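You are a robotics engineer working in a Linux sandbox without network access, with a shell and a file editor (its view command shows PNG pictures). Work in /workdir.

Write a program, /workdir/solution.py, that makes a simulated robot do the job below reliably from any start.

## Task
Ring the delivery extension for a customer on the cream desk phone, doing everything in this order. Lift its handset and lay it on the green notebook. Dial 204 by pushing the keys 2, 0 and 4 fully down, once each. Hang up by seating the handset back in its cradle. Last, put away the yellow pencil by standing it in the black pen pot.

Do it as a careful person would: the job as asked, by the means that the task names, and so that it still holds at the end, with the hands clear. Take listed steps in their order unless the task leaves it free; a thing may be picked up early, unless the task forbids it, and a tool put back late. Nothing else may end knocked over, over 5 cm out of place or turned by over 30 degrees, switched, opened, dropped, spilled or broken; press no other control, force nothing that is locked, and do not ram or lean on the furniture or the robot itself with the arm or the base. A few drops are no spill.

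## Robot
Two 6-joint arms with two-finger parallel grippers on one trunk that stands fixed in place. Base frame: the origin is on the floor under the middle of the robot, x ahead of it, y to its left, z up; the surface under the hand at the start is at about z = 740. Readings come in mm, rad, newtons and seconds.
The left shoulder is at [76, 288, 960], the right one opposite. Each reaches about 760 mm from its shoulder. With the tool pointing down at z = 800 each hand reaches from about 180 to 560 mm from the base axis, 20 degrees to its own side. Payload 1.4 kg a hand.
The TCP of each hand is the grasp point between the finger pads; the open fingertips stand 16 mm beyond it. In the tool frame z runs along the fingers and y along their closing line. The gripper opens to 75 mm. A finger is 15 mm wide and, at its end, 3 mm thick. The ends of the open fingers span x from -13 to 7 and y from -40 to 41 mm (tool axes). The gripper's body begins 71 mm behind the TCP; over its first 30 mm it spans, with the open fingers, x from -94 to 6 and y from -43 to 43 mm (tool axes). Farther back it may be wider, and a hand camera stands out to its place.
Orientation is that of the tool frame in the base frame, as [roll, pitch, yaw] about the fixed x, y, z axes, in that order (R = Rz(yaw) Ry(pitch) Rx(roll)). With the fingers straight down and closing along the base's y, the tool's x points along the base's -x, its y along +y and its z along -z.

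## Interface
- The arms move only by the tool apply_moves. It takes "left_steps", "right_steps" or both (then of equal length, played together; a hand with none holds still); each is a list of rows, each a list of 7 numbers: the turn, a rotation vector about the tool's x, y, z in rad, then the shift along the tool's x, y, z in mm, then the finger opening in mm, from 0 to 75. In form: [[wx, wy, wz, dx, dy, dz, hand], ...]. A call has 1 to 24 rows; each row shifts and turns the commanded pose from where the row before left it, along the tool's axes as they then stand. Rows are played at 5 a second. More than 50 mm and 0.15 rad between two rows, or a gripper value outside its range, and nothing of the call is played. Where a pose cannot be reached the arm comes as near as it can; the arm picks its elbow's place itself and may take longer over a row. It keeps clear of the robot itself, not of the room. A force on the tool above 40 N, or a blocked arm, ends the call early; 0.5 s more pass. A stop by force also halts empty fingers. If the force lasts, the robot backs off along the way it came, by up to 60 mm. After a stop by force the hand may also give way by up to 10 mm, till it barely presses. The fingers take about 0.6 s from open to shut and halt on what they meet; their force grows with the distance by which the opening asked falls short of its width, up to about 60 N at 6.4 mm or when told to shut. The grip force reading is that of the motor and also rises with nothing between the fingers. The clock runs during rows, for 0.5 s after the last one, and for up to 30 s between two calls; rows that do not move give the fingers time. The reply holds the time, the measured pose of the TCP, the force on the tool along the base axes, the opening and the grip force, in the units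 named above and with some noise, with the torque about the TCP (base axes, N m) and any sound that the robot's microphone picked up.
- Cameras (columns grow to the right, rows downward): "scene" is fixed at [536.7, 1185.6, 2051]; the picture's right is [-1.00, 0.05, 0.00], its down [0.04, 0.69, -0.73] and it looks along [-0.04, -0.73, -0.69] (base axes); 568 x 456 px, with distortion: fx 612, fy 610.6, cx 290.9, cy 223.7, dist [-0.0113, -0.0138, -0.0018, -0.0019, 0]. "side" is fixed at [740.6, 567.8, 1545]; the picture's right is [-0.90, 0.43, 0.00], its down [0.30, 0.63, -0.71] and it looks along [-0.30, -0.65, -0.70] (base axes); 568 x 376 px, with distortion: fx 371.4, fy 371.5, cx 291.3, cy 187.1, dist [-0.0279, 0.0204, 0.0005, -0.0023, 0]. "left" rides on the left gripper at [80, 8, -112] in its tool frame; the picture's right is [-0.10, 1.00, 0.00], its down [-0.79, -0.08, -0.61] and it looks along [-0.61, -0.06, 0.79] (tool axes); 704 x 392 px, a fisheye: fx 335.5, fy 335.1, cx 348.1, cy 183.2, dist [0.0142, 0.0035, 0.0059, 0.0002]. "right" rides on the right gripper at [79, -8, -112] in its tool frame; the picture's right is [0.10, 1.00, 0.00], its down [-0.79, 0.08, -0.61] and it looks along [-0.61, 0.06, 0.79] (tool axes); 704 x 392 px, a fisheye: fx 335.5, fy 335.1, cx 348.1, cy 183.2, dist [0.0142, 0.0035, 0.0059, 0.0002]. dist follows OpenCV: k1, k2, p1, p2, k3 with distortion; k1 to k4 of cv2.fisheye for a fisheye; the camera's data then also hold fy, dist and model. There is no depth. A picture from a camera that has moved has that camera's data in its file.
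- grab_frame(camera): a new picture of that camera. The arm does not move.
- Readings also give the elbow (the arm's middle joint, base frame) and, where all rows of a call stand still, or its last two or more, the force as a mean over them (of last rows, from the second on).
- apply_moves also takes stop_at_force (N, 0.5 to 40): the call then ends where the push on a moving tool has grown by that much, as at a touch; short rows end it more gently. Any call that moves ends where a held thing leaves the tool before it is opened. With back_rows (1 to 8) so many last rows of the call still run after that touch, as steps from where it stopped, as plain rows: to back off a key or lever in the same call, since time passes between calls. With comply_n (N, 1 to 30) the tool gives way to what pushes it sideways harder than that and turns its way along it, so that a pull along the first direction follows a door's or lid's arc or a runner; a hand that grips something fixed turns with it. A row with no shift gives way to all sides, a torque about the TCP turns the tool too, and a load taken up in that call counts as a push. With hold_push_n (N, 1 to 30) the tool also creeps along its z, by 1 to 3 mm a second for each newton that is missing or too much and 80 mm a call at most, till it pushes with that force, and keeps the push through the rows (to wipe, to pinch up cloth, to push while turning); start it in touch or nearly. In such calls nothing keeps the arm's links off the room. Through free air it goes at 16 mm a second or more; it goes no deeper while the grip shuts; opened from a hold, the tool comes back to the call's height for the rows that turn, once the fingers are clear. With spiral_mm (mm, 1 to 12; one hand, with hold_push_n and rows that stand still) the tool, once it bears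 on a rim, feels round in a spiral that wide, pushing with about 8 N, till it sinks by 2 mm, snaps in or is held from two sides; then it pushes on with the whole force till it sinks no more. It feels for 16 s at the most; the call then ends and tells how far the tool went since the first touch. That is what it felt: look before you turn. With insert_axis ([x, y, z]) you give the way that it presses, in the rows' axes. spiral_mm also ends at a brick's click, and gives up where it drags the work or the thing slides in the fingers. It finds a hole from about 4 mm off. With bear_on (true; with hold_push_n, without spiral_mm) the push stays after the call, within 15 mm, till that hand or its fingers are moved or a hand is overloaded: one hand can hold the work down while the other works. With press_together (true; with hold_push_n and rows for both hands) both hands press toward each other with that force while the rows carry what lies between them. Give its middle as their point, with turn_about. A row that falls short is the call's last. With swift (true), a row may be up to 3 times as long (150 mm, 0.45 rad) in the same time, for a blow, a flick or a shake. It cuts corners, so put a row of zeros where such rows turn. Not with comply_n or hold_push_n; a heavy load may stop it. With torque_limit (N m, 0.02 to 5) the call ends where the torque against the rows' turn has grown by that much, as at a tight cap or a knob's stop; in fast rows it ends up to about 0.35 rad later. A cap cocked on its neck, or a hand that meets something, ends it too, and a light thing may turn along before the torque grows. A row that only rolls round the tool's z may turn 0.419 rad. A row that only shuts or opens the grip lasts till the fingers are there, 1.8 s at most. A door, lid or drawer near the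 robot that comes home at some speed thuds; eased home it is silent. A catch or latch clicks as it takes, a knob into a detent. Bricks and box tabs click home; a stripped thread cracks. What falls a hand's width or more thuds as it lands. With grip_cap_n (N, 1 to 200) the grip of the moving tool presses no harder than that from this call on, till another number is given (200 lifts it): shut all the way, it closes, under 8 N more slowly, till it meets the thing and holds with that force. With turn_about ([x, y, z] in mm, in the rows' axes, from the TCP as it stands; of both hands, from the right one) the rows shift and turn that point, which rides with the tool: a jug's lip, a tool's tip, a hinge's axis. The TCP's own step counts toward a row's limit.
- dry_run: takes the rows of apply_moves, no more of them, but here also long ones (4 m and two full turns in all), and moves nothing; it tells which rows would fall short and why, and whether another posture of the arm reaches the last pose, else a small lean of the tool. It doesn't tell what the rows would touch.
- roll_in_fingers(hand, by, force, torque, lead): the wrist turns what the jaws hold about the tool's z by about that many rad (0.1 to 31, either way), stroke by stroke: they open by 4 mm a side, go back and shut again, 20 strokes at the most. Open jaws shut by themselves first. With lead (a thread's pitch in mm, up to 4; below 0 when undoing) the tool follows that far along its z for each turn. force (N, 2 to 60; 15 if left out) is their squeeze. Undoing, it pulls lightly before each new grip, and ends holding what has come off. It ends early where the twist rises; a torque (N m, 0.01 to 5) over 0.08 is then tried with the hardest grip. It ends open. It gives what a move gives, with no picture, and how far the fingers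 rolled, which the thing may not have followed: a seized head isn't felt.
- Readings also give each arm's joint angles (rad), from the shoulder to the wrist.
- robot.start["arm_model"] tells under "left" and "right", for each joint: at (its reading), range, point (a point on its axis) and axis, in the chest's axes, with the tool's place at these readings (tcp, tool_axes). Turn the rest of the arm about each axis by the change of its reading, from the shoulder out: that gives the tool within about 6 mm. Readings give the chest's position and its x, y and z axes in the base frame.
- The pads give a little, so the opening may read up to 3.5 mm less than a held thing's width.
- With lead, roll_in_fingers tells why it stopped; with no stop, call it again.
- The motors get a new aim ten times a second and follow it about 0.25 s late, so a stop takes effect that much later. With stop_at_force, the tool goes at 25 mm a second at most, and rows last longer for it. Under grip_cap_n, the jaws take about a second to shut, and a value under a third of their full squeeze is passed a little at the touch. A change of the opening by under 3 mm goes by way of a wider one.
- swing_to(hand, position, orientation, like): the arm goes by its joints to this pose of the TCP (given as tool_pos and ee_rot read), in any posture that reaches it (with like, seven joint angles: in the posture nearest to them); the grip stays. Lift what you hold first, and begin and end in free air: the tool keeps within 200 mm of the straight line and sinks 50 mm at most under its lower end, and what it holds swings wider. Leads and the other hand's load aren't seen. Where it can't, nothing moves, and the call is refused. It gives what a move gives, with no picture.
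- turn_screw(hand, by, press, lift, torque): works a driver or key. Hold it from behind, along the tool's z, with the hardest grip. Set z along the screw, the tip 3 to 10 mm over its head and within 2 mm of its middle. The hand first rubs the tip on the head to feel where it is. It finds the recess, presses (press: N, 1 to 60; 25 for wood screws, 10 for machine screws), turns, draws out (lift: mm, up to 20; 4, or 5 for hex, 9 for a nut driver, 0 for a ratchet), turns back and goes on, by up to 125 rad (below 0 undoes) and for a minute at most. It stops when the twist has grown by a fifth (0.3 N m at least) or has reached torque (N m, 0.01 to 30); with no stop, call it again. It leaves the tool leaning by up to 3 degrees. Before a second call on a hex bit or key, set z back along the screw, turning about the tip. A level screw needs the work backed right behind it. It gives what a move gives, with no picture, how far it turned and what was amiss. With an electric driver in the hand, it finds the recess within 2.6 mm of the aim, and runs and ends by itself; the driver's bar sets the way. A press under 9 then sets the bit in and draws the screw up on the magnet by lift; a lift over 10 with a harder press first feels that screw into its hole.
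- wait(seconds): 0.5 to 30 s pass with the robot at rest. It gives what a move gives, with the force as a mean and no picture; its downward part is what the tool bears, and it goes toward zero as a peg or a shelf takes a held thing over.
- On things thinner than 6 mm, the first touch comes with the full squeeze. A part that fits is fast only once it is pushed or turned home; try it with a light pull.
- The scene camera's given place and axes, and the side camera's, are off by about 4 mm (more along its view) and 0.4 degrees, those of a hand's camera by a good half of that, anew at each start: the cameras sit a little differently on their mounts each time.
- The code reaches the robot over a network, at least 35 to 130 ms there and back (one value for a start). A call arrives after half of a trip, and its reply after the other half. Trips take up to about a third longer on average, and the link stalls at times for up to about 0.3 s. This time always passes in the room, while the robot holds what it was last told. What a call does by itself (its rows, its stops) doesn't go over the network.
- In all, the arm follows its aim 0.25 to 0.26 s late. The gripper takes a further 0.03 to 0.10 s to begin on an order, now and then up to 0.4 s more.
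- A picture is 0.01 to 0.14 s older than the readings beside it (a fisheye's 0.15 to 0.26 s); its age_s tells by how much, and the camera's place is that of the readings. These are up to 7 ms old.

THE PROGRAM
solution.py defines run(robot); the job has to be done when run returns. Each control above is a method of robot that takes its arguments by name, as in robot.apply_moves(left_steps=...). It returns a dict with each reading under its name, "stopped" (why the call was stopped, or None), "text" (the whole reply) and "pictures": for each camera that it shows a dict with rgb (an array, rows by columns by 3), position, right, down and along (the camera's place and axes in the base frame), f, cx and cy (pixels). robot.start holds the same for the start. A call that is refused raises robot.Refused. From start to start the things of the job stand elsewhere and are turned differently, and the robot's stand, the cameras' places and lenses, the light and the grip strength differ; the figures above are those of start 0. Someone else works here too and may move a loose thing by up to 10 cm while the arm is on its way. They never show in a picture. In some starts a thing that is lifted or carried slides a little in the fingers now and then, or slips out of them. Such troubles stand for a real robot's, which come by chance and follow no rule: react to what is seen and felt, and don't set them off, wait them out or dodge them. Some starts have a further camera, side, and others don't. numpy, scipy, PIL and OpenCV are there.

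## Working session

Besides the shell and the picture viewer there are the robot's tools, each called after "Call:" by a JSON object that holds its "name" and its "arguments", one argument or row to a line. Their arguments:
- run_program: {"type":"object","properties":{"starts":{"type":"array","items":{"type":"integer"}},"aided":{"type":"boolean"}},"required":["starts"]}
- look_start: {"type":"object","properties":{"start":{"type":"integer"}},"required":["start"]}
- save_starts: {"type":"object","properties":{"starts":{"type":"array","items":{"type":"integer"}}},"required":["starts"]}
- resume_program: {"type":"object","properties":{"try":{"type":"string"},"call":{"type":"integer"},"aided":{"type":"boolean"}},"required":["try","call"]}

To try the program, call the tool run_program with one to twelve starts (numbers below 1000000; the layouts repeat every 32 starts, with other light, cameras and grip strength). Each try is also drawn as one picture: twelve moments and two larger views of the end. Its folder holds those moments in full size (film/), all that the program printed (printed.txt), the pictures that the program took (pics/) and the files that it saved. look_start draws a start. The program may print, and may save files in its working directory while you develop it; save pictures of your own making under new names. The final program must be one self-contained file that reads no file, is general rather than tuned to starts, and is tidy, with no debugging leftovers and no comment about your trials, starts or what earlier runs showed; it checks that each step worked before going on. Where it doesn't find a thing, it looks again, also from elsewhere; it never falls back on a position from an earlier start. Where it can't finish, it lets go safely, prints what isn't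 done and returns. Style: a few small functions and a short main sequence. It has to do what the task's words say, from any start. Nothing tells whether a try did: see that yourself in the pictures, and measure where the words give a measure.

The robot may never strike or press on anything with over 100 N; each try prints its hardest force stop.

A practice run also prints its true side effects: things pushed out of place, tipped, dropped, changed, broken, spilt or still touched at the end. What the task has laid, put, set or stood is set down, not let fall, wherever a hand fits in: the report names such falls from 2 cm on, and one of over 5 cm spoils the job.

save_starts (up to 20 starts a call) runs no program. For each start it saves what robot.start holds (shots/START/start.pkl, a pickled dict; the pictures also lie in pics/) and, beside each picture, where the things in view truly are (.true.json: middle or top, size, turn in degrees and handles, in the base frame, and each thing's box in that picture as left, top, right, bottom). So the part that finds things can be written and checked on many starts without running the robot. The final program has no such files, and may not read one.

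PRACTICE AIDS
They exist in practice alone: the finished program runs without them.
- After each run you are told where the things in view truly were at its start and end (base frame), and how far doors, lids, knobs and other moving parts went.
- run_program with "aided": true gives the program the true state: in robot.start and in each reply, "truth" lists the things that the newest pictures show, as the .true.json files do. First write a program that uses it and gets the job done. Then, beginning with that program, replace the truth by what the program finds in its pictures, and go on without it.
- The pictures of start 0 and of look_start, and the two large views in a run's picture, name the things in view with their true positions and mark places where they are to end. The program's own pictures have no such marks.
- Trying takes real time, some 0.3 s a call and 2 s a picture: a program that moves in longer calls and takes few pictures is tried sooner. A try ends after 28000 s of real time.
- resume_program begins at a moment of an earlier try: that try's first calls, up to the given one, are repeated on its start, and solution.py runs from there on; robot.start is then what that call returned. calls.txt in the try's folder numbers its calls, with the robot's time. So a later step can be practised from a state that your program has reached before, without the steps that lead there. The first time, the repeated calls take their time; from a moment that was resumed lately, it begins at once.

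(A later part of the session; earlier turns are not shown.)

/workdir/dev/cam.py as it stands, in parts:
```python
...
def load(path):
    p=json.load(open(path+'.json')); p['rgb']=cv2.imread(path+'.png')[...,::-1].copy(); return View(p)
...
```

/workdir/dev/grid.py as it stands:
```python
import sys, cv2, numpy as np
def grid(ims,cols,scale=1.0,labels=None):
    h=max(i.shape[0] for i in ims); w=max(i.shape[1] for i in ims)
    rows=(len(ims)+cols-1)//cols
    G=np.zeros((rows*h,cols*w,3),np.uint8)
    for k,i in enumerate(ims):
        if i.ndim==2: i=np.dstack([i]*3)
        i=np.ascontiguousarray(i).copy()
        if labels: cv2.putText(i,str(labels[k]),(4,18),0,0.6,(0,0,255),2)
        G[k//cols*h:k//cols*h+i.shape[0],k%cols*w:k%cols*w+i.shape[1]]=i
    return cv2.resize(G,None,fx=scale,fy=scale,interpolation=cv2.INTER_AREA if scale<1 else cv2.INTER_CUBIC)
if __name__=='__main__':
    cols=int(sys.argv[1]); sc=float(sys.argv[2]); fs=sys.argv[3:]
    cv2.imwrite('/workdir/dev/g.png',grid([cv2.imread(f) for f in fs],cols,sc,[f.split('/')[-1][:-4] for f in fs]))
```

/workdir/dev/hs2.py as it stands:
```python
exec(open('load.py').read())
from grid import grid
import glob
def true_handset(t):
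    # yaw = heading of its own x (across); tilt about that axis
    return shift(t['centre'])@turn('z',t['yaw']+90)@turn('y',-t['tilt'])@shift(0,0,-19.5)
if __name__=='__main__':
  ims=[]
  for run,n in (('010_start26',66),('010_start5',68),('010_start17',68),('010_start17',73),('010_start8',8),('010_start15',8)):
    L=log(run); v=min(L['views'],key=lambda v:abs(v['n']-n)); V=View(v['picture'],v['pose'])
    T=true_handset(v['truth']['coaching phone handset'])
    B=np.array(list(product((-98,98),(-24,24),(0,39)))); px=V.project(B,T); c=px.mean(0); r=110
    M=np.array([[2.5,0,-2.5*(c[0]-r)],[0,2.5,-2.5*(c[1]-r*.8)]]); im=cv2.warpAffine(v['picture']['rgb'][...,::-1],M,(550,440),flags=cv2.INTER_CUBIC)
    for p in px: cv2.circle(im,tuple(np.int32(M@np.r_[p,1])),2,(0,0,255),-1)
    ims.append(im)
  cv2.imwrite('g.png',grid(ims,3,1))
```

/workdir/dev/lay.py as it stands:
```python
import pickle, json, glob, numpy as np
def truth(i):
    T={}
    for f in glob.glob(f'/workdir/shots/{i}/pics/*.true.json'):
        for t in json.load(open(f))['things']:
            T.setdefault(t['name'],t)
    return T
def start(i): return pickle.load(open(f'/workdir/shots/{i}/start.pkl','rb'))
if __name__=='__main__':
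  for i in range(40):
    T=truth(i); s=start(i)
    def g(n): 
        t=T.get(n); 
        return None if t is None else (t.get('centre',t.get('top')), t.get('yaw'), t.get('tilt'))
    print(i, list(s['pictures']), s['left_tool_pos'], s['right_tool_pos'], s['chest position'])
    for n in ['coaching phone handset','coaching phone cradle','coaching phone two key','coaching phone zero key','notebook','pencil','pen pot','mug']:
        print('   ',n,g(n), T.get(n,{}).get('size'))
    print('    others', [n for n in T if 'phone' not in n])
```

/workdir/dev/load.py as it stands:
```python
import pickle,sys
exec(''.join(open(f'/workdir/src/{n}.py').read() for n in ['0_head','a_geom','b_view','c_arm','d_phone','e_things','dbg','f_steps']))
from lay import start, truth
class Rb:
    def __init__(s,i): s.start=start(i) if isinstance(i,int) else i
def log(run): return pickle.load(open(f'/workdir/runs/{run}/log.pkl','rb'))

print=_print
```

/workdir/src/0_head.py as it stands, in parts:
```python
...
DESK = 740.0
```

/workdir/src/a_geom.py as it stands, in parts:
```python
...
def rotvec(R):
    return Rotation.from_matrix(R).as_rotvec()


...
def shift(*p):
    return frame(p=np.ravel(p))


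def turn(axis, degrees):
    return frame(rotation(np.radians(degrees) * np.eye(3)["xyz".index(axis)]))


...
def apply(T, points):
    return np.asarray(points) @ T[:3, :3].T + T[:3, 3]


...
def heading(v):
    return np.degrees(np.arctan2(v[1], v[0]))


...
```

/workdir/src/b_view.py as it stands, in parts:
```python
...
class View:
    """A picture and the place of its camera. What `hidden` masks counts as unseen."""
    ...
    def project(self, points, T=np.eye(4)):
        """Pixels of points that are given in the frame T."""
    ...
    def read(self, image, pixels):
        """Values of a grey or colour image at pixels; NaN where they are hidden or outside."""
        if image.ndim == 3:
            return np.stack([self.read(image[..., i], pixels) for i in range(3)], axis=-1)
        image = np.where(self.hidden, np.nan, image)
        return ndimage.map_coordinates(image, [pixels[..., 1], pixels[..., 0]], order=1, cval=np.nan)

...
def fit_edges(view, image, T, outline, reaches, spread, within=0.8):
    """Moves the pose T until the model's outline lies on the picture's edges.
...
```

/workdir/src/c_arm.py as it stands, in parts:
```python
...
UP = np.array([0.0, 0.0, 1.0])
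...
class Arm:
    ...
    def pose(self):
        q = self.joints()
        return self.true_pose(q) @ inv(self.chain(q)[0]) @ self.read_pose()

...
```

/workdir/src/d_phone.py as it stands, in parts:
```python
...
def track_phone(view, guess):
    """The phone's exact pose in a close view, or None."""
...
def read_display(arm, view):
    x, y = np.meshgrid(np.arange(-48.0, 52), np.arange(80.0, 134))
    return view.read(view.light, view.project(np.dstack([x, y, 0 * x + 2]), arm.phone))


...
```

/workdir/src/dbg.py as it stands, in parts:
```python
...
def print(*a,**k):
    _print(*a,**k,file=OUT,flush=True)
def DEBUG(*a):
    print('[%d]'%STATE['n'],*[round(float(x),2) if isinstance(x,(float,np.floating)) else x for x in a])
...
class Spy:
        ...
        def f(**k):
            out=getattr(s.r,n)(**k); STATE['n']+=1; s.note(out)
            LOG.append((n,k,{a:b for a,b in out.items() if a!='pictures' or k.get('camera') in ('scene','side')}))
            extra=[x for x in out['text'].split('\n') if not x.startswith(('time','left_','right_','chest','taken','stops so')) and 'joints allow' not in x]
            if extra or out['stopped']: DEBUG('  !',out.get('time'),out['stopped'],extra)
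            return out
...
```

View /workdir/dev/g.png

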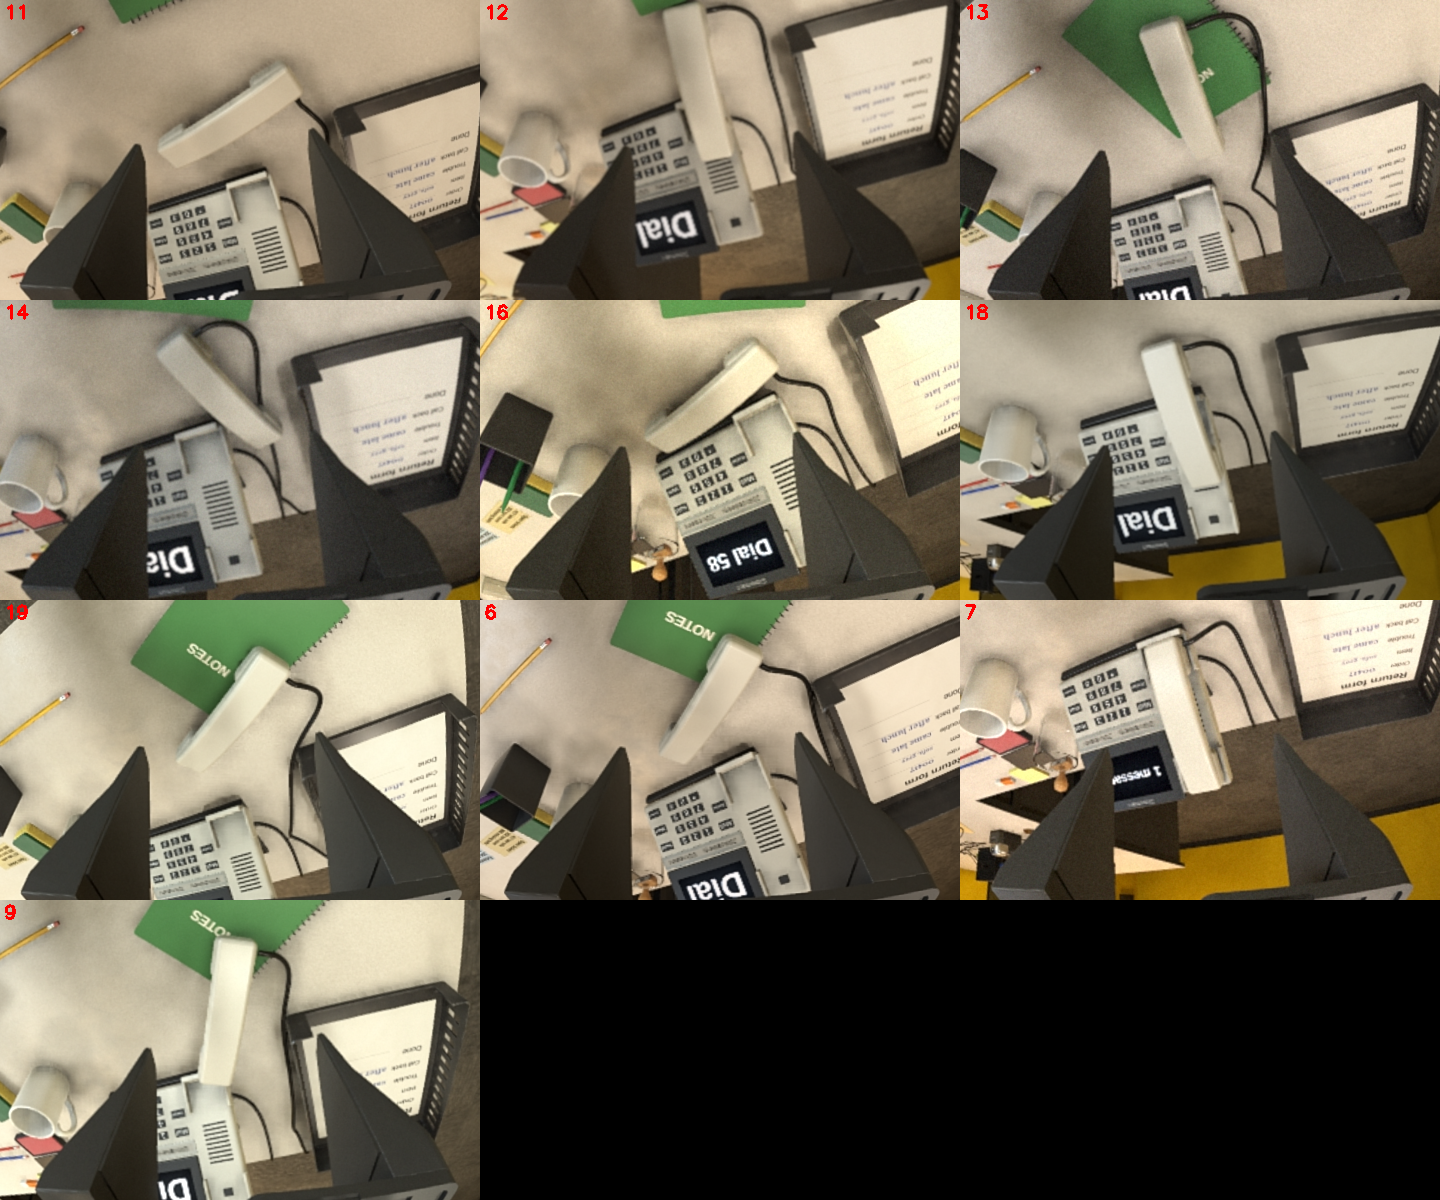

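```bash
cd /workdir; cat > src/e2_handset.py <<'E'
# ---------------------------------------------------------------- seeing the handset
# Its frame sits under its middle, level with what it rests on, with x toward the earpiece.

CRADLE = shift(-103, 46.5, -3.4) @ turn("z", 90)


def arch(x):
    """The height of the handset's back."""
    return 38.5 - 13.6 * (x / 98) ** 2


def handset_outline(eye):
    """Each point is on the upper or the lower edge, whichever the eye sees farther out."""
    pairs, normals = [], []
    for side in (1, -1):
        for x in np.linspace(-88, 88, 23):
            pairs.append([(x, side * 21.8, arch(x)), (x, side * 23.8, 7) if abs(x) > 58 else (x, side * 21.8, arch(x) - 10.7)])
            normals.append((0, side, 0))
        for y in np.linspace(-15, 15, 8):
            pairs.append([(side * 97.3, y, 28), (side * 97.3, y, 7)])
            normals.append((side, 0, 0))
    pairs, normals = np.array(pairs), np.array(normals)
    outward = np.arctan2(np.sum((pairs - eye) * normals[:, None], axis=2), eye[2] - pairs[..., 2])
    return pairs[np.arange(len(pairs)), outward.argmax(axis=1)], normals, np.cross(normals, UP)


def fit_handset(view, guess, spread=(2, 6, 4, 10, 10, 4)):
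    """How much of a plain, pale handset a view shows near a pose (0 to 1), and its exact pose."""
    T, agree, seen = fit_edges(view, np.sqrt(view.rgb), guess, handset_outline, (8, 6, 4, 3, 2), spread, 1.0)
    back = np.array([(x, y, arch(x)) for x in range(-88, 89, 2) for y in (-13, 0, 13)])
    light = view.read(view.light / np.percentile(view.light, 80), view.project(back, T)).reshape(-1, 3)
    marked = (abs(np.diff(light, axis=0)) > 0.04) | (light[1:] < 0.6)
    return agree / max(seen, 40) - 2 * marked.mean(), T


def handset_guesses(view, near, facing):
    """The likeliest poses near a point: lying any way, or with the earpiece propped up on the phone."""
    places = np.mgrid[-180:181:5, -180:181:5, 0:1].reshape(3, -1).T + [*near[:2], DESK + 4]
    points, normals, _ = (part[::2] for part in handset_outline(1e4 * UP + 0))
    points[:, 2] = arch(points[:, 0])
    image, trials = cv2.GaussianBlur(view.light, (0, 0), 1.0), []
    for yaw, tilt in [*product(range(0, 180, 5), [0]), *product(facing + np.arange(-30, 31, 5), (12, 24, 36))]:
        T = turn("z", yaw) @ shift(-90, 0, 0) @ turn("y", -tilt) @ shift(90, 0, 0)
        outer, inner, core = (view.read(image, view.project(places[:, None] + apply(T, points + out * normals))) for out in (4, -4, -12))
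        scores = np.nansum(np.tanh(abs(inner - outer) / 0.6) - np.tanh(abs(inner - core) / 0.6), axis=1)
        trials.append((scores.max(), shift(places[scores.argmax()]) @ T))
    return [T for _, T in sorted(trials, key=lambda trial: -trial[0])[:8]]
E
cd dev; cat > hs6.py <<'E'
exec(open('hs2.py').read().split("if __name__")[0]); exec(open('../src/e2_handset.py').read())
import re,time
def err(T,Tt):
    if T[:3,0]@Tt[:3,0]<0: T=T@turn('z',180)
    D=shift(0,0,-27)@inv(Tt)@T@shift(0,0,27); return np.r_[D[:3,3],np.degrees(rotvec(D[:3,:3]))]
def cases(pat,tag='find handset'):
  for run in sorted(sum((glob.glob('../runs/'+p) for p in pat.split(',')),[])):
    L=pickle.load(open(run+'/log.pkl','rb')); txt=open(run+'/debug.txt').read()
    for n in [int(x) for x in re.findall(r'\[(\d+)\] '+tag,txt)]:
        v=min(L['views'],key=lambda v:abs(v['n']-n)); V=View(v['picture'],v['pose']); V.hidden=v['hidden']
        yield run[8:],n,v,V,true_handset(v['truth']['coaching phone handset'])
if __name__=='__main__':
  ims=[];lab=[]
  for run,n,v,V,Tt in cases(sys.argv[1]):
    s0,T0=fit_handset(V,Tt); t=time.time()
    seat=v['phone']@CRADLE
    fits=[fit_handset(V,T) for T in [seat]+handset_guesses(V,Tt[:3,3]+[40,-50,0],heading(-v['phone'][:3,2]))]
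    s,T=max(fits,key=lambda f:f[0]); wrong=max([f[0] for f in fits if norm(err(f[1],Tt)[:3])>25]+[-1])
    print(run,n,'from truth %.2f'%s0,err(T0,Tt),'search %.2f'%s,err(T,Tt),'wrong %.2f seat %.2f'%(wrong,fits[0][0]),round(time.time()-t),flush=True)
E
python3 hs6.py '013_start1[1-46]' > o1.txt & python3 hs6.py '013_start1[89],013_start[679],012_start15' > o2.txt; wait; cat o1.txt o2.txt
```

```text
013_start11 57 from truth 0.00 [-0. -0.  0.  0.  0.  0.] search 0.57 [-24.  219.1  12.3   8.5 -10.3  75.2] wrong 0.57 seat 0.04 6
013_start11 60 from truth 0.97 [ 8.5  2.3 -8.7  1.6  0.9  0.4] search 0.81 [ 7.3 -1.6 -3.1 -1.  -2.6 -2.3] wrong 0.47 seat 0.20 6
013_start11 63 from truth 0.97 [  7.5   2.2 -10.6  -1.2  -0.6  -0.5] search 0.67 [33.1 -4.4 -1.3 -4.3 -2.  -4.9] wrong 0.67 seat 0.17 6
013_start12 62 from truth 0.50 [ -9.9  -3.4   0.1   2.  -12.9   4.3] search 0.71 [ 34.2 -11.8 -33.3  -5.6  16.2  -1.7] wrong 0.71 seat 0.12 6
013_start12 65 from truth 0.71 [-1.7 -6.8 -0.8  1.6  0.7 -1.4] search 0.74 [-1.5 -6.9 -0.7 -0.4  1.2 -1.7] wrong 0.73 seat 0.18 6
013_start12 68 from truth 0.68 [-1.5 -6.8 -0.6 -0.   0.9 -1.7] search 0.70 [ -0.3 -10.1 -14.9  -1.8  15.8  -4.8] wrong 0.69 seat -0.11 6
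013_start13 59 from truth 0.00 [ 0.  0.  0.  0.  0. -0.] search 0.50 [171.  126.7  25.4   3.2 -22.5   6.6] wrong 0.50 seat 0.07 4
013_start13 62 from truth 0.51 [ 3.3  2.3  2.7  0.3  2.4 -1.1] search 0.67 [-7.9  2.5  2.4  0.8 -0.9 -0.9] wrong 0.58 seat 0.22 5
013_start13 65 from truth 0.69 [ 0.6  3.9  0.2  0.5  1.7 -1. ] search 0.71 [ 0.8  3.8 -0.1  0.8  1.4 -0.9] wrong 0.45 seat 0.27 5
013_start14 60 from truth 0.57 [ 6.3 -3.5 -1.6  0.3  7.7 -1.7] search 0.44 [200.9 -25.4 -18.   -0.    4.7 -17.1] wrong 0.44 seat 0.03 6
013_start14 63 from truth 0.75 [ 3.5 -4.6 -0.4  5.5  3.2 -1.3] search 0.92 [ 15.9 -25.8 -36.9   6.3  -4.8   2.4] wrong 0.92 seat 0.27 6
013_start14 66 from truth 0.73 [ 4.8 -1.5 -1.1  4.2  1.8  0.1] search 0.81 [ 4.7 -3.8 -4.9  0.7  6.8 -3. ] wrong 0.38 seat 0.21 6
013_start16 63 from truth 0.78 [-7.  -2.   4.6  0.  -1.6 -0.1] search 0.77 [-7.7 -2.9  6.  -0.5 -1.2  0.1] wrong 0.41 seat 0.13 6
013_start16 66 from truth 0.65 [ 3.  -4.9  2.3  1.2 -0.8 -0.1] search 0.34 [-35.2 207.4   4.1  -3.3   1.9  66.6] wrong 0.34 seat 0.14 5
013_start16 69 from truth 0.76 [ 3.8 -2.4  3.5  2.4  1.2  1.3] search 0.79 [ 8.1 -2.5  3.8  3.1  4.3  2.6] wrong 0.45 seat 0.41 6
012_start15 52 from truth 0.74 [ 2.2 -4.5 -1.7  0.5 -2.8 -2.5] search 0.75 [-88.9 227.2   6.   -7.1  -6.1  78.6] wrong 0.75 seat 0.15 6
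012_start15 70 from truth 0.67 [  5.8 -12.8   9.6   3.9   3.3   0.9] search 0.76 [  2.1 -23.6  21.3  -0.2  -1.2  -4.1] wrong 0.76 seat 0.26 6
012_start15 88 from truth 0.73 [ 2.8 -3.4 -0.9  6.9  3.   2. ] search 0.79 [  5.  -15.   11.3   1.3   0.1  -2.2] wrong 0.35 seat 0.35 6
012_start15 106 from truth 0.76 [ -0.3 -10.5   7.7   4.2   1.3   0.2] search 0.83 [  4.2 -12.8  10.3   2.8   4.1   1.9] wrong 0.43 seat 0.16 6
013_start18 61 from truth 0.67 [-2.1  0.4  7.2 -7.4 -0.4 -2.7] search 0.81 [ 50.2 -14.6 -50.4  -5.9  25.7  -4.3] wrong 0.81 seat 0.29 5
013_start18 64 from truth 0.70 [-0.3 -5.   0.5  2.4  0.6  0.9] search 0.73 [  0.2 -15.  -33.3  -2.   17.4  -4.5] wrong 0.73 seat 0.25 5
013_start18 67 from truth 0.85 [ 0.7 -4.3 -3.5  1.5 -4.   2.3] search 0.79 [ 36.2 -17.8 -41.   -0.8   4.8   0.3] wrong 0.79 seat 0.21 5
013_start19 55 from truth 0.00 [ 0. -0. -0.  0. -0.  0.] search 0.57 [ 16.9 197.4  27.1  18.6 -15.4  57.1] wrong 0.57 seat 0.12 5
013_start19 58 from truth 0.51 [ 5.9  0.8 -1.1  0.9  6.  -0.9] search 0.54 [ 6.5  2.2 -9.2  0.4  8.2 -0.6] wrong 0.50 seat 0.32 5
013_start19 61 from truth 0.60 [ 11.7  -0.2 -10.4  -0.6   8.2  -1.5] search 0.65 [ 11.8   1.3 -15.5  -0.5  11.3  -0.5] wrong 0.43 seat 0.29 5
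013_start6 61 from truth 0.30 [ 9.5 -6.7 -2.1  0.9  3.1  5.3] search 0.30 [ 40.5 143.4  23.8  15.3 -21.3  53.8] wrong 0.30 seat 0.13 5
013_start6 64 from truth 0.94 [  7.7  -3.6 -15.6  -1.8   5.6  -2.3] search 0.94 [  7.7  -3.6 -15.5  -1.9   5.6  -2.3] wrong 0.37 seat 0.14 5
013_start6 67 from truth 0.76 [  6.7  -0.6 -18.1   1.   11.2  -0.2] search 0.77 [ 14.9  -1.3 -18.1  -0.8  10.4  -0.9] wrong 0.35 seat 0.10 5
013_start7 60 from truth 0.58 [-7.8  2.5 10.6  0.4 -6.3  0.7] search 0.90 [ 2.5 -2.9 -7.7 -0.2  1.  -0.2] wrong 0.69 seat 0.90 6
013_start7 63 from truth 0.78 [ 2.  -1.  -0.2  2.2 -2.   0.5] search 0.75 [ 1.8 -2.  -2.5  1.8 -1.7  0.3] wrong 0.65 seat 0.75 6
013_start7 66 from truth 0.72 [-6.1  1.2 11.8  6.8 -1.9  0.3] search 0.90 [ 2.2 -5.5 -6.6  0.2  1.4 -0.6] wrong 0.65 seat 0.90 6
013_start9 61 from truth 0.45 [ 1.1 -5.3  0.1  3.9  1.1  1. ] search 0.51 [156.1  95.5 -27.6   5.1  -4.9  21.8] wrong 0.51 seat -0.04 5
013_start9 64 from truth 0.92 [  5.7  -2.4 -16.9   0.   -4.8   0.3] search 0.95 [  5.7  -2.4 -17.3   0.   -5.    0.3] wrong 0.62 seat 0.12 6
013_start9 67 from truth 0.85 [  9.5  -3.4 -18.9  -0.3  -3.7   0.2] search 0.90 [  9.6  -3.3 -20.9  -0.6  -4.9   0.1] wrong 0.87 seat 0.01 5
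```

```bash
cd /workdir/dev; cat > hs7.py <<'E'
exec(open('hs6.py').read().split("if __name__")[0])
def guesses(view, near, facing, k=0.4, blur=1.0, d=4):
    places = np.mgrid[-180:181:5, -180:181:5, 0:1].reshape(3, -1).T + [*near[:2], DESK + 4]
    sides=[(x, s*21.8, arch(x)) for s in (1,-1) for x in np.linspace(-85,85,10)]
    ends=[(s*97.3,y,26) for s in (1,-1) for y in (-12,0,12)]
    points=np.array(sides+ends); normals=np.array([(0,1,0)]*10+[(0,-1,0)]*10+[(1,0,0)]*3+[(-1,0,0)]*3)
    image, trials = cv2.GaussianBlur(view.light, (0, 0), blur), []
    level=np.percentile(view.light,80)
    for yaw, tilt in [*product(range(0, 180, 5), [0]), *product(facing + np.arange(-30, 31, 5), (12, 24, 36))]:
        T = turn("z", yaw) @ shift(-90, 0, 0) @ turn("y", -tilt) @ shift(90, 0, 0)
        A=np.array([view.read(image, view.project(places[:, None] + apply(T, points + out * normals))) for out in (d, -d, -14)],np.float32)
        trials.append((T,A))
    return places,trials,level
def rank(places,trials,level,fn,Tt):
    c=[]
    for T,A in trials:
        s=np.nan_to_num(fn(*A,level),nan=-9); c.append((s.max(),shift(places[s.argmax()])@T))
    c.sort(key=lambda t:-t[0]); keep=[]
    for s,T in c:
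        if all(norm(T[:3,3]-K[:3,3])>15 for _,K in keep): keep.append((s,T))
    for i,(s,T) in enumerate(keep):
        e=err(T,Tt)
        if norm(e[:2])<22 and abs(e[5])<9: return i
    return 99
def f0(o,i,c,L): return np.nansum(np.tanh(abs(i-o)/0.6)-np.tanh(abs(i-c)/0.6),1)
def mk(k,kr,w,p):
  def f(o,i,c,L):
    e=np.nan_to_num(np.tanh(abs(i-o)/k),nan=0.3); r=np.nan_to_num(np.tanh(abs(i-c)/kr)+(c<0.75*L),nan=0.5)
    g=np.add.reduceat(e,[0,10,20,23],axis=1)/[10,10,3,3]
    return (g**p)@[1,1,.4,.4]/2.8-w*r.mean(1)
  return f
def mk2(k,kr,w,p):
  def f(o,i,c,L):
    e=np.nan_to_num(np.tanh(abs(i-o)/k),nan=0.3); r=np.nan_to_num(np.tanh(abs(i-c)/kr)+(c<0.75*L),nan=0.5)
    r2=np.nan_to_num(np.tanh(abs(np.diff(c[:,:10],axis=1))/kr)+np.tanh(abs(np.diff(c[:,10:20],axis=1))/kr),nan=1).mean(1)/2
    g=np.add.reduceat(e,[0,10,20,23],axis=1)/[10,10,3,3]
    return (g**p)@[1,1,.4,.4]/2.8-w*r.mean(1)-w*r2
  return f
F=[f0,mk(.4,.6,1,.5),mk(.3,1,1,1),mk(.3,1.5,1.5,1),mk(.6,1.5,1,.5),mk2(.3,1.5,1,1),mk2(.4,2,1,.5),mk2(.2,2,1,1)]
for run,n,v,V,Tt in cases(sys.argv[1]):
    if fit_handset(V,Tt)[0]==0 or Tt[2,0]>.7: continue
    G=guesses(V,Tt[:3,3]+[40,-50,0],heading(-v['phone'][:3,2]))
    print(run,n,[rank(*G,f,Tt) for f in F],flush=True)
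E
python3 hs7.py '013_start1[1-46]' > o1.txt & python3 hs7.py '013_start1[89],013_start[69],012_start15' > o2.txt; wait; cat o1.txt o2.txt
```

```text
Traceback (most recent call last):
  File "/workdir/dev/hs7.py", line 1, in <module>
    exec(open('hs6.py').read().split("if __name__")[0])
    ~~~~^^^^^^^^^^^^^^^^^^^^^^^^^^^^^^^^^^^^^^^^^^^^^^^
  File "<string>", line 1
    exec(open('hs2.py').read().split("
                                     ^
SyntaxError: unterminated string literal (detected at line 1)
Traceback (most recent call last):
  File "/workdir/dev/hs7.py", line 1, in <module>
    exec(open('hs6.py').read().split("if __name__")[0])
    ~~~~^^^^^^^^^^^^^^^^^^^^^^^^^^^^^^^^^^^^^^^^^^^^^^^
  File "<string>", line 1
    exec(open('hs2.py').read().split("
                                     ^
SyntaxError: unterminated string literal (detected at line 1)
```

```bash
cd /workdir/dev; cat > hsl.py <<'E'
exec(open('load.py').read()); exec(open('../src/e2_handset.py').read())
from grid import grid
import re,time,glob
def true_handset(t): return shift(t['centre'])@turn('z',t['yaw']+90)@turn('y',-t['tilt'])@shift(0,0,-19.5)
def err(T,Tt):
    if T[:3,0]@Tt[:3,0]<0: T=T@turn('z',180)
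    D=shift(0,0,-27)@inv(Tt)@T@shift(0,0,27); return np.r_[D[:3,3],np.degrees(rotvec(D[:3,:3]))]
def cases(pat,tag='find handset'):
  for run in sorted(sum((glob.glob('../runs/'+p) for p in pat.split(',')),[])):
    L=pickle.load(open(run+'/log.pkl','rb')); txt=open(run+'/debug.txt').read()
    for n in [int(x) for x in re.findall(r'\[(\d+)\] '+tag,txt)]:
        v=min(L['views'],key=lambda v:abs(v['n']-n)); V=View(v['picture'],v['pose']); V.hidden=v['hidden']
        yield run[8:],n,v,V,true_handset(v['truth']['coaching phone handset'])
E
sed -i "1s/.*/exec(open('hsl.py').read())/" hs7.py
python3 hs7.py '013_start1[1-46]' > o1.txt & python3 hs7.py '013_start1[89],013_start[69],012_start15' > o2.txt; wait; cat o1.txt o2.txt
```

```text
013_start11 60 [1, 1, 1, 1, 1, 0, 0, 0]
013_start11 63 [0, 0, 0, 0, 0, 0, 0, 0]
013_start12 62 [10, 99, 99, 99, 99, 99, 99, 99]
013_start12 65 [2, 2, 2, 2, 2, 2, 2, 2]
013_start12 68 [2, 99, 5, 6, 3, 2, 2, 3]
013_start13 62 [1, 34, 99, 99, 99, 99, 99, 99]
013_start13 65 [0, 0, 0, 0, 0, 0, 0, 0]
013_start14 60 [99, 99, 99, 99, 99, 99, 99, 99]
013_start14 63 [0, 1, 0, 0, 0, 0, 0, 0]
013_start14 66 [0, 1, 0, 0, 0, 0, 0, 0]
013_start16 63 [0, 0, 99, 99, 99, 9, 14, 99]
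013_start16 66 [2, 99, 99, 99, 99, 99, 99, 99]
013_start16 69 [0, 0, 0, 0, 0, 0, 0, 0]
012_start15 52 [0, 0, 0, 0, 0, 0, 1, 0]
012_start15 70 [0, 99, 7, 99, 1, 0, 0, 2]
012_start15 88 [1, 11, 12, 99, 7, 0, 0, 99]
012_start15 106 [0, 99, 12, 99, 6, 2, 99, 99]
013_start18 61 [1, 4, 5, 99, 3, 99, 99, 99]
013_start18 64 [1, 1, 1, 2, 1, 1, 1, 1]
013_start18 67 [3, 5, 2, 5, 2, 3, 3, 2]
013_start19 58 [0, 0, 0, 0, 0, 2, 3, 3]
013_start19 61 [1, 0, 0, 0, 0, 0, 1, 0]
013_start6 61 [99, 99, 99, 99, 99, 99, 99, 99]
013_start6 64 [1, 0, 4, 99, 2, 99, 99, 99]
013_start6 67 [0, 0, 0, 0, 0, 0, 0, 0]
013_start9 61 [99, 99, 99, 99, 99, 99, 99, 99]
013_start9 64 [1, 3, 0, 0, 0, 0, 0, 0]
013_start9 67 [1, 1, 1, 1, 1, 1, 1, 1]
```

```bash
cd /workdir/dev; cat > hs8.py <<'E'
exec(open('hsl.py').read())
ims=[]
for run in sorted(glob.glob('../runs/009*')+glob.glob('../runs/01[01]*')):
    L=pickle.load(open(run+'/log.pkl','rb')); txt=open(run+'/debug.txt').read()
    n=[int(x) for x in re.findall(r'\[(\d+)\] find handset',txt)][-1]
    i=[k for k,v in enumerate(L['views']) if v['n']==n][0]
    s=run[8:]
    for v in L['views'][i:i+2]:
        V=View(v['picture'],v['pose']); V.hidden=v['hidden']; Tt=true_handset(v['truth']['coaching phone handset'])
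        f=[fit_handset(V,Tt@shift(3,-3,dz),(1,2,4,10,10,8)) for dz in (-8,8)]
        s+=' | %.2f %.2f '%(f[0][0],f[1][0])+str(err(f[0][1],Tt)[[0,1,2,5]])+' %.1f'%err(f[1][1],Tt)[2]
    im=v['picture']['rgb'][...,::-1].copy(); T=f[0][1]
    for p in V.project(handset_outline(apply(inv(T),V.pose[:3,3]))[0],T): cv2.circle(im,tuple(np.int32(p)),2,(0,0,255),-1)
    ims.append(im[:300,130:570])
    print(s)
cv2.imwrite('g.png',grid(ims[:9],3,1))
E
python3 hs8.py
```

```text
009_start0 | 0.84 0.84 [-2.1 -7.9 -6.2 -0.1] -5.9 | 0.88 0.71 [-4.9 -4.7 -3.1 -0.1] -2.6
009_start4 | 0.73 0.71 [-9.5 -6.2 -2.6 -1.2] -1.0 | 0.62 0.62 [ 6.8 -1.3 -0.  -1.6] -0.0
010_start1 | 0.82 0.84 [-4.8 -5.  -0.4 -0.3] -2.3 | 0.73 0.65 [-10.1  -1.2   1.   -0. ] 0.4
010_start10 | 0.74 0.76 [ 0.7 -0.1 -2.8 -1.4] -1.4 | 0.85 0.85 [-6.5  1.6 -3.3 -0.9] -3.2
010_start15 | 0.79 0.79 [ 2.6 -3.8 -1.6 -2.1] -0.8 | 0.64 0.64 [ 7.1 -0.8  1.1 -1.7] 1.2
010_start17 | 0.79 0.79 [ 4.1 -6.  -4.9 -0. ] -4.3 | 0.61 0.68 [ 5.2 -2.7 -3.3 -0.7] -3.5
010_start26 | 0.94 0.76 [-7.1 -5.2 -5.5 -0.8] -4.1 | 0.78 0.69 [-5.6 -3.  -1.1 -0.2] -1.5
010_start3 | 0.79 0.77 [ 5.  -1.1  2.2 -0.7] 3.3 | 0.93 0.93 [-7.4 -0.6  1.1 -0.4] 1.1
010_start5 | 0.83 0.83 [ 6.7 -8.   4.  -0.6] 4.1 | 0.78 0.78 [ 2.7 -2.1  1.1 -0.3] 1.2
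010_start8 | 0.89 0.89 [-4.1 -2.2 -0.5 -0.3] -0.0 | 0.82 0.82 [ 6.  -1.8  2.9  0.5] 2.9
011_start1 | 0.84 0.81 [-4.5 -6.1 -1.8 -0.8] -2.6 | 0.83 0.67 [-5.1 -0.9 -0.3 -0.8] -0.9
011_start15 | 0.77 0.77 [ 2.2 -4.  -2.1 -1.8] -1.8 | 0.63 0.59 [ 7.8 -2.3 -0.4 -1.5] -0.4
011_start26 | 0.85 0.85 [-3.8 -1.7 -3.1 -1.9] -2.8 | 0.78 0.66 [-7.1 -0.2 -0.5 -1.1] -1.0
011_start5 | 0.80 0.80 [ 4.  -6.7  2.9 -1.5] 3.0 | 0.76 0.78 [ 2.9  0.5  0.8 -0.4] 0.8
```

View /workdir/dev/g.png

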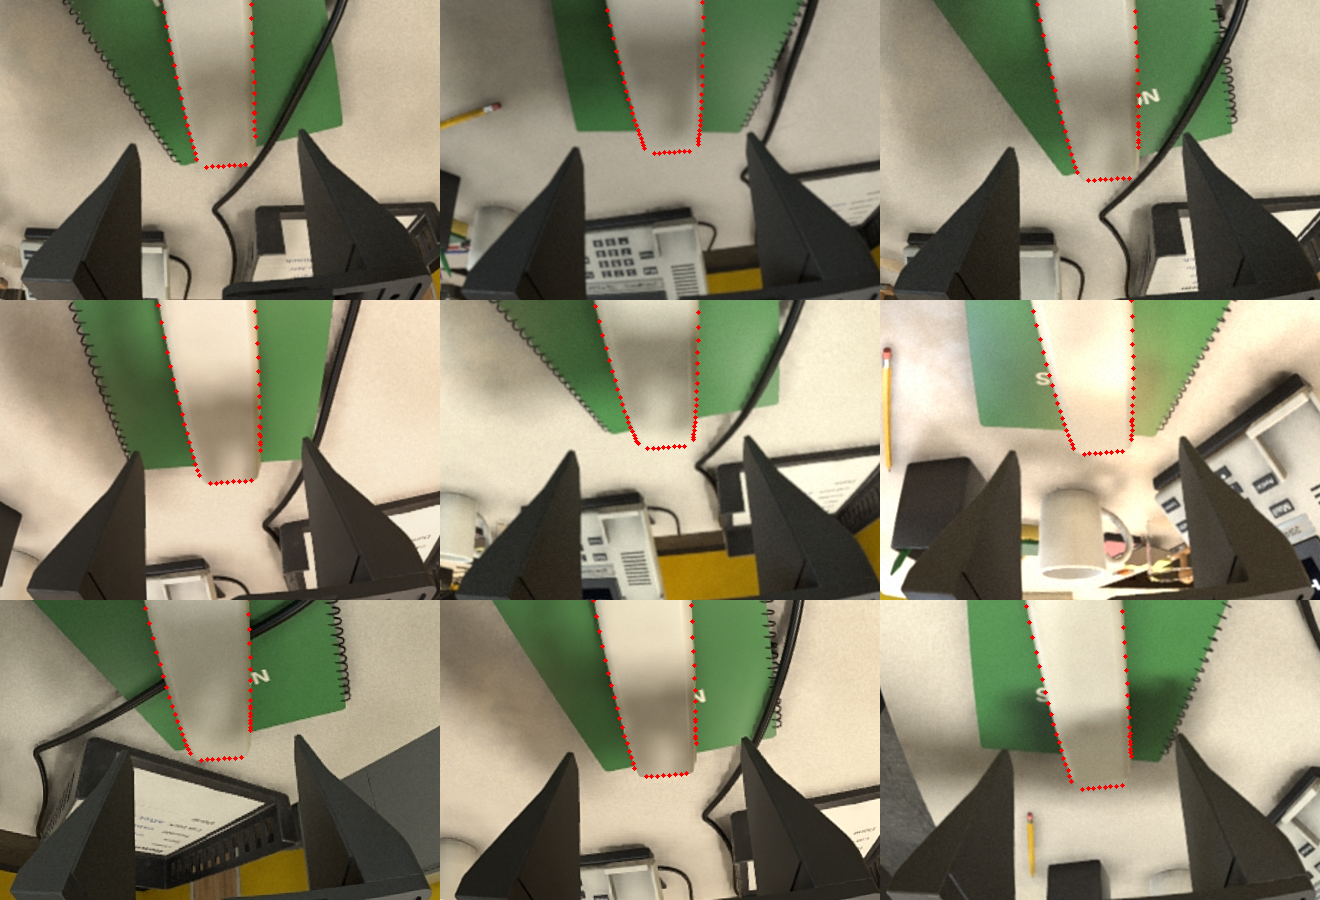

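```bash
cd /workdir/dev; cat > hs9.py <<'E'
exec(open('hsl.py').read())
ims=[]
for run in sorted(glob.glob('../runs/009*')+glob.glob('../runs/01[01]*')):
    L=pickle.load(open(run+'/log.pkl','rb')); txt=open(run+'/debug.txt').read()
    n=[int(x) for x in re.findall(r'\[(\d+)\] seated',txt)][-1]
    i=[k for k,v in enumerate(L['views']) if v['n']==n][0]
    s=run[8:]+str(L['views'][i]['truth']['coaching phone handset']['centre'])
    for v in L['views'][i:i+2]:
        V=View(v['picture'],v['pose']); V.hidden=v['hidden']; P=track_phone(V,v['phone']); 
        if P is None: s+=' | none'; continue
        seat=P@CRADLE
        f=[fit_handset(V,seat@shift(0,0,dz),(1,4,4,6,6,8)) for dz in (0,8)]
        s+=' | %.2f %.2f '%(f[0][0],f[1][0])+str(err(f[0][1],seat)[[0,1,2,4,5]])+' %.1f'%err(f[1][1],seat)[2]
    im=v['picture']['rgb'][...,::-1].copy(); T=f[0][1]
    for p in V.project(handset_outline(apply(inv(T),V.pose[:3,3]))[0],T): cv2.circle(im,tuple(np.int32(p)),1,(0,0,255),-1)
    ims.append(im[:300,130:570])
    print(s)
cv2.imwrite('g.png',grid(ims[5:11],3,1))
E
python3 hs9.py
```

```text
[0] track False 228 229
[0] track False 202 204
009_start0[681.0, 85.0, 856.0] | 0.70 0.31 [ 8.5 -0.2 14.5 11.3 -1.9] 28.9 | 0.89 0.32 [-3.5 -3.9 -3.7 -4.5  1.1] 27.4
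[0] track False 242 262
[0] track False 245 264
009_start4[737.0, -8.0, 856.0] | 0.83 0.83 [10.3  3.   3.   4.6 -0.7] 3.0 | 0.81 0.83 [ 5.3  3.3  7.1  6.2 -1. ] 7.1
[0] track False 218 220
[0] track False 222 225
010_start1[681.0, 41.0, 856.0] | 0.82 0.80 [ 2.9  3.3  5.9  4.3 -0.6] 5.9 | 0.87 0.93 [-17.3   4.6  17.7   1.2  -0.1] 16.8
[0] track False 232 233
[0] track False 224 225
010_start10[681.0, 91.0, 856.0] | 0.86 0.88 [ 2.4  3.4  6.1  4.2 -0.6] 6.1 | 0.86 0.86 [-2.3  3.7 12.3  5.6 -0.8] 12.3
[0] track False 243 268
[0] track False 236 253
010_start15[731.0, -14.0, 856.0] | 0.47 0.57 [10.4 -1.2  6.9 12.3 -1.4] 7.3 | 0.56 0.56 [26.5 -1.4  9.9 13.6 -1.8] 11.4
[0] track False 228 235
[0] track False 217 224
010_start17[681.0, -10.0, 856.0] | 0.82 0.82 [ 6.7  2.5  5.2  4.9 -0.9] 5.3 | 0.83 0.85 [ 0.4  2.5 11.7  6.6 -0.8] 11.3
[0] track False 224 227
[0] track False 233 234
010_start26[729.0, 38.0, 859.0] | 0.52 0.49 [-7.4  0.7  8.6 -1.1 -1.5] 8.3 | 0.54 0.51 [-2.7  1.9 12.4  3.5 -2.4] 11.9
[0] track False 234 235
[0] track False 212 213
010_start3[681.0, 135.0, 856.0] | 0.68 0.54 [ 8.8 -0.3 14.6 11.3 -1.9] 14.7 | 0.69 0.33 [17.6 -0.2 18.1 17.4 -1.7] 40.5
[0] track False 224 226
[0] track False 193 197
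010_start5[681.0, 88.0, 856.0] | 0.71 0.71 [11.8  1.4  8.6  9.4 -1.2] 8.9 | 0.80 0.80 [ 6.8  1.8 17.9 12.8 -1.4] 17.8
[0] track False 221 225
[0] track False 188 190
010_start8[489.0, 474.0, 856.0] | 0.80 0.80 [ 3.5  2.4  8.2  6.  -0.9] 8.2 | 0.81 0.81 [-0.1  2.9 16.4  8.7 -1. ] 16.5
[0] track False 223 224
[0] track False 203 207
011_start1[681.0, 35.0, 856.0] | 0.83 0.41 [-37.4   2.3  23.   -2.   -0.2] 28.1 | 0.60 0.47 [ 4.  -0.3 23.6 14.4 -1.8] 34.9
[0] track False 246 271
[0] track False 256 273
011_start15[731.0, -14.0, 856.0] | 0.53 0.52 [40.9 -1.5  1.7 10.2 -1.6] 6.2 | 0.50 0.52 [47.5 -1.2  2.9 15.1 -1.8] 4.4
[0] track False 243 245
[0] track False 209 213
011_start26[731.0, 38.0, 856.0] | 0.64 0.64 [16.9  0.8  6.8  8.3 -1.5] 6.9 | 0.78 0.78 [ 7.9  1.2 14.  10.8 -1. ] 14.1
[0] track False 228 230
[0] track False 202 205
011_start5[681.0, 89.0, 856.0] | 0.80 0.82 [ 7.8  2.3  9.   8.  -1. ] 9.0 | 0.84 0.84 [ 3.2  3.3 18.4 11.3 -1.4] 18.3
```

View /workdir/dev/g.png

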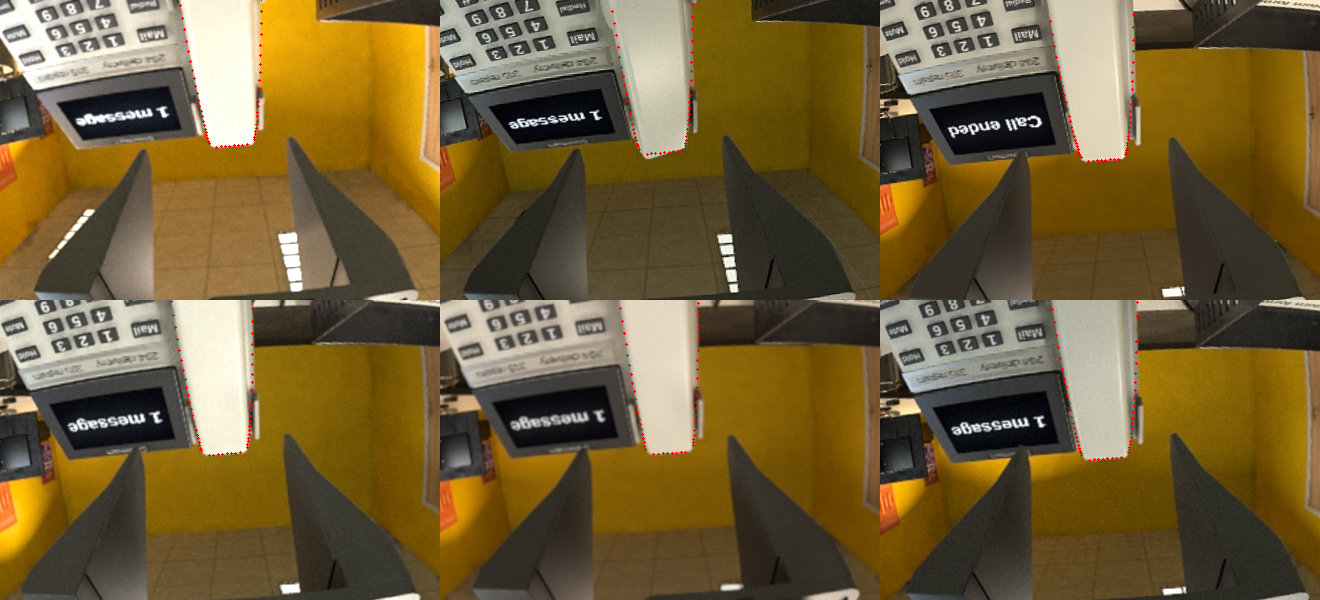

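```bash
cd /workdir/dev; cat > hs9.py <<'E'
exec(open('hsl.py').read()); DEBUG=lambda *a:0
for run in sorted(glob.glob('../runs/009*')+glob.glob('../runs/01[01]*')):
    L=pickle.load(open(run+'/log.pkl','rb')); txt=open(run+'/debug.txt').read()
    n=[int(x) for x in re.findall(r'\[(\d+)\] seated',txt)][-1]
    i=[k for k,v in enumerate(L['views']) if v['n']==n][0]
    n=[int(x) for x in re.findall(r'\[(\d+)\] at grasp',txt)][0]
    j=[k for k,v in enumerate(L['views']) if v['n']==n][0]
    s=run[8:]+str(L['views'][i]['truth']['coaching phone handset']['centre'])
    for v in [L['views'][j-2]]+L['views'][i:i+2]:
        V=View(v['picture'],v['pose']); V.hidden=v['hidden']; P=track_phone(V,v['phone']); 
        if P is None: s+=' | none'; continue
        seat=P@CRADLE
        f=fit_handset(V,seat,(.01,.01,1,8,4,.01))
        s+=' | %.2f '%f[0]+str(err(f[1],seat)[[0,1,5]])
    print(s)
E
python3 hs9.py
```

```text
009_start0[681.0, 85.0, 856.0] | 0.76 [0.5 0.1 0.2] | 0.57 [ 0.4 -3.6  0.3] | 0.76 [ 0.4 -3.4  0.7]
009_start4[737.0, -8.0, 856.0] | 0.83 [ 0.5  0.3 -0.2] | 0.82 [ 0.8  2.3 -0.1] | 0.75 [-0.5  2.3 -0.2]
010_start1[681.0, 41.0, 856.0] | 0.77 [0.5 0.1 0.3] | 0.76 [0.7 2.2 0.3] | 0.66 [0.6 2.3 0.4]
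010_start10[681.0, 91.0, 856.0] | 0.80 [0.5 0.1 0.3] | 0.75 [0.6 2.3 0.2] | 0.64 [0.5 2.2 0.2]
010_start15[731.0, -14.0, 856.0] | 0.83 [ 1.2  0.2 -0.1] | 0.84 [ 1.6 -3.1 -0.1] | 0.78 [ 0.8 -3.   0.2]
010_start17[681.0, -10.0, 856.0] | 0.80 [ 0.9 -0.  -0.1] | 0.78 [ 0.7  1.2 -0. ] | 0.77 [ 0.5  1.1 -0. ]
010_start26[729.0, 38.0, 859.0] | 0.82 [1.  0.2 0. ] | 0.43 [ 5.1  2.2 -1.3] | 0.52 [2.9 0.8 0.7]
010_start3[681.0, 135.0, 856.0] | 0.73 [0.5 0.2 0.3] | 0.64 [ 0.5 -3.7  0.1] | 0.81 [ 0.6 -3.7  0.9]
010_start5[681.0, 88.0, 856.0] | 0.77 [0.5 0.1 0.2] | 0.70 [ 0.2 -0.6  0.4] | 0.71 [ 0.5 -0.8  0.3]
010_start8[489.0, 474.0, 856.0] | 0.76 [0.4 0.3 0.2] | 0.74 [0.3 0.9 0.2] | 0.64 [0.8 0.8 0.1]
011_start1[681.0, 35.0, 856.0] | 0.75 [0.5 0.1 0.2] | 0.61 [ 0.3 -3.7  0.1] | 0.74 [ 0.5 -3.7  0.7]
011_start15[731.0, -14.0, 856.0] | 0.83 [ 2.   0.3 -0.1] | 0.78 [ 1.8 -2.4 -0.2] | 0.74 [ 1.1 -2.2 -0.1]
011_start26[731.0, 38.0, 856.0] | 0.82 [1.6 0.2 0.1] | 0.76 [ 1.6 -0.6  0.3] | 0.81 [ 0.3 -0.9  0.2]
011_start5[681.0, 89.0, 856.0] | 0.79 [0.6 0.1 0.3] | 0.74 [0.4 0.6 0.5] | 0.65 [0.5 0.4 0.3]
```

```bash
cd /workdir/dev; cat > dh.py <<'E'
exec(open('hsl.py').read())
def height(d):
    rows=np.nanmean(d**2,axis=1); rows=(rows-np.nanmin(rows))/(np.nanmax(rows)-np.nanmin(rows))
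    w=np.clip(rows-0.1,0,1); y=np.arange(len(rows)); m=np.nansum(w*y)/np.nansum(w)
    return np.sqrt(12*np.nansum(w*(y-m)**2)/np.nansum(w))
for run in sorted(glob.glob('../runs/009*')+glob.glob('../runs/01[013]*')):
    L=pickle.load(open(run+'/log.pkl','rb')); txt=open(run+'/debug.txt').read()
    ns=[int(m) for m in re.findall(r'\[(\d+)\] key \d',txt)]
    first=[v['n'] for v in L['views'] if v['opening']<1 and v['phone'] is not None]
    if not ns: continue
    s=run[8:]
    for n in [first[1]]+ns:
        v=min(L['views'],key=lambda v:abs(v['n']-n)); V=View(v['picture'],v['pose']); V.hidden=v['hidden']
        d=read_display(SimpleNamespace(phone=v['phone']),V); s+=' %.1f (%.2f)'%(height(d),np.isfinite(d).mean())
    print(s)
E
python3 dh.py
```

```text
009_start0 37.1 (1.00) 26.5 (1.00) 22.1 (1.00) 13.8 (1.00)
009_start4 36.9 (1.00) 26.3 (1.00) 22.0 (1.00) 13.5 (1.00)
010_start1 36.6 (1.00) 26.1 (1.00) 10.2 (1.00) 10.2 (1.00)
010_start10 36.9 (1.00) 26.6 (1.00) 22.4 (1.00) 14.0 (1.00)
010_start15 36.8 (1.00) 22.2 (1.00) 10.5 (1.00) 10.4 (1.00)
010_start17 36.8 (1.00) 26.1 (1.00) 21.6 (1.00) 13.6 (1.00)
010_start26 36.8 (1.00) 26.1 (1.00) 21.8 (1.00) 10.1 (1.00)
010_start3 36.8 (1.00) 26.4 (1.00) 21.8 (1.00) 13.6 (1.00)
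010_start5 37.0 (1.00) 22.6 (1.00) 11.0 (1.00) 10.7 (1.00)
010_start8 37.2 (1.00) 26.6 (1.00) 22.3 (1.00) 14.0 (1.00)
011_start1 36.6 (1.00) 26.1 (1.00) 21.6 (0.83) 13.4 (0.82)
011_start15 36.7 (1.00) 26.2 (1.00) 10.5 (0.93) 10.5 (0.89)
011_start26 36.7 (1.00) 26.1 (1.00) 21.6 (1.00) 13.3 (1.00)
011_start5 37.0 (1.00) 26.6 (1.00) 22.2 (0.82) 14.1 (0.79)
013_start13 37.0 (1.00) 26.6 (1.00) 10.7 (0.84) 11.0 (0.80)
013_start19 37.0 (1.00) 26.6 (1.00) 22.0 (1.00) 13.8 (1.00)
```

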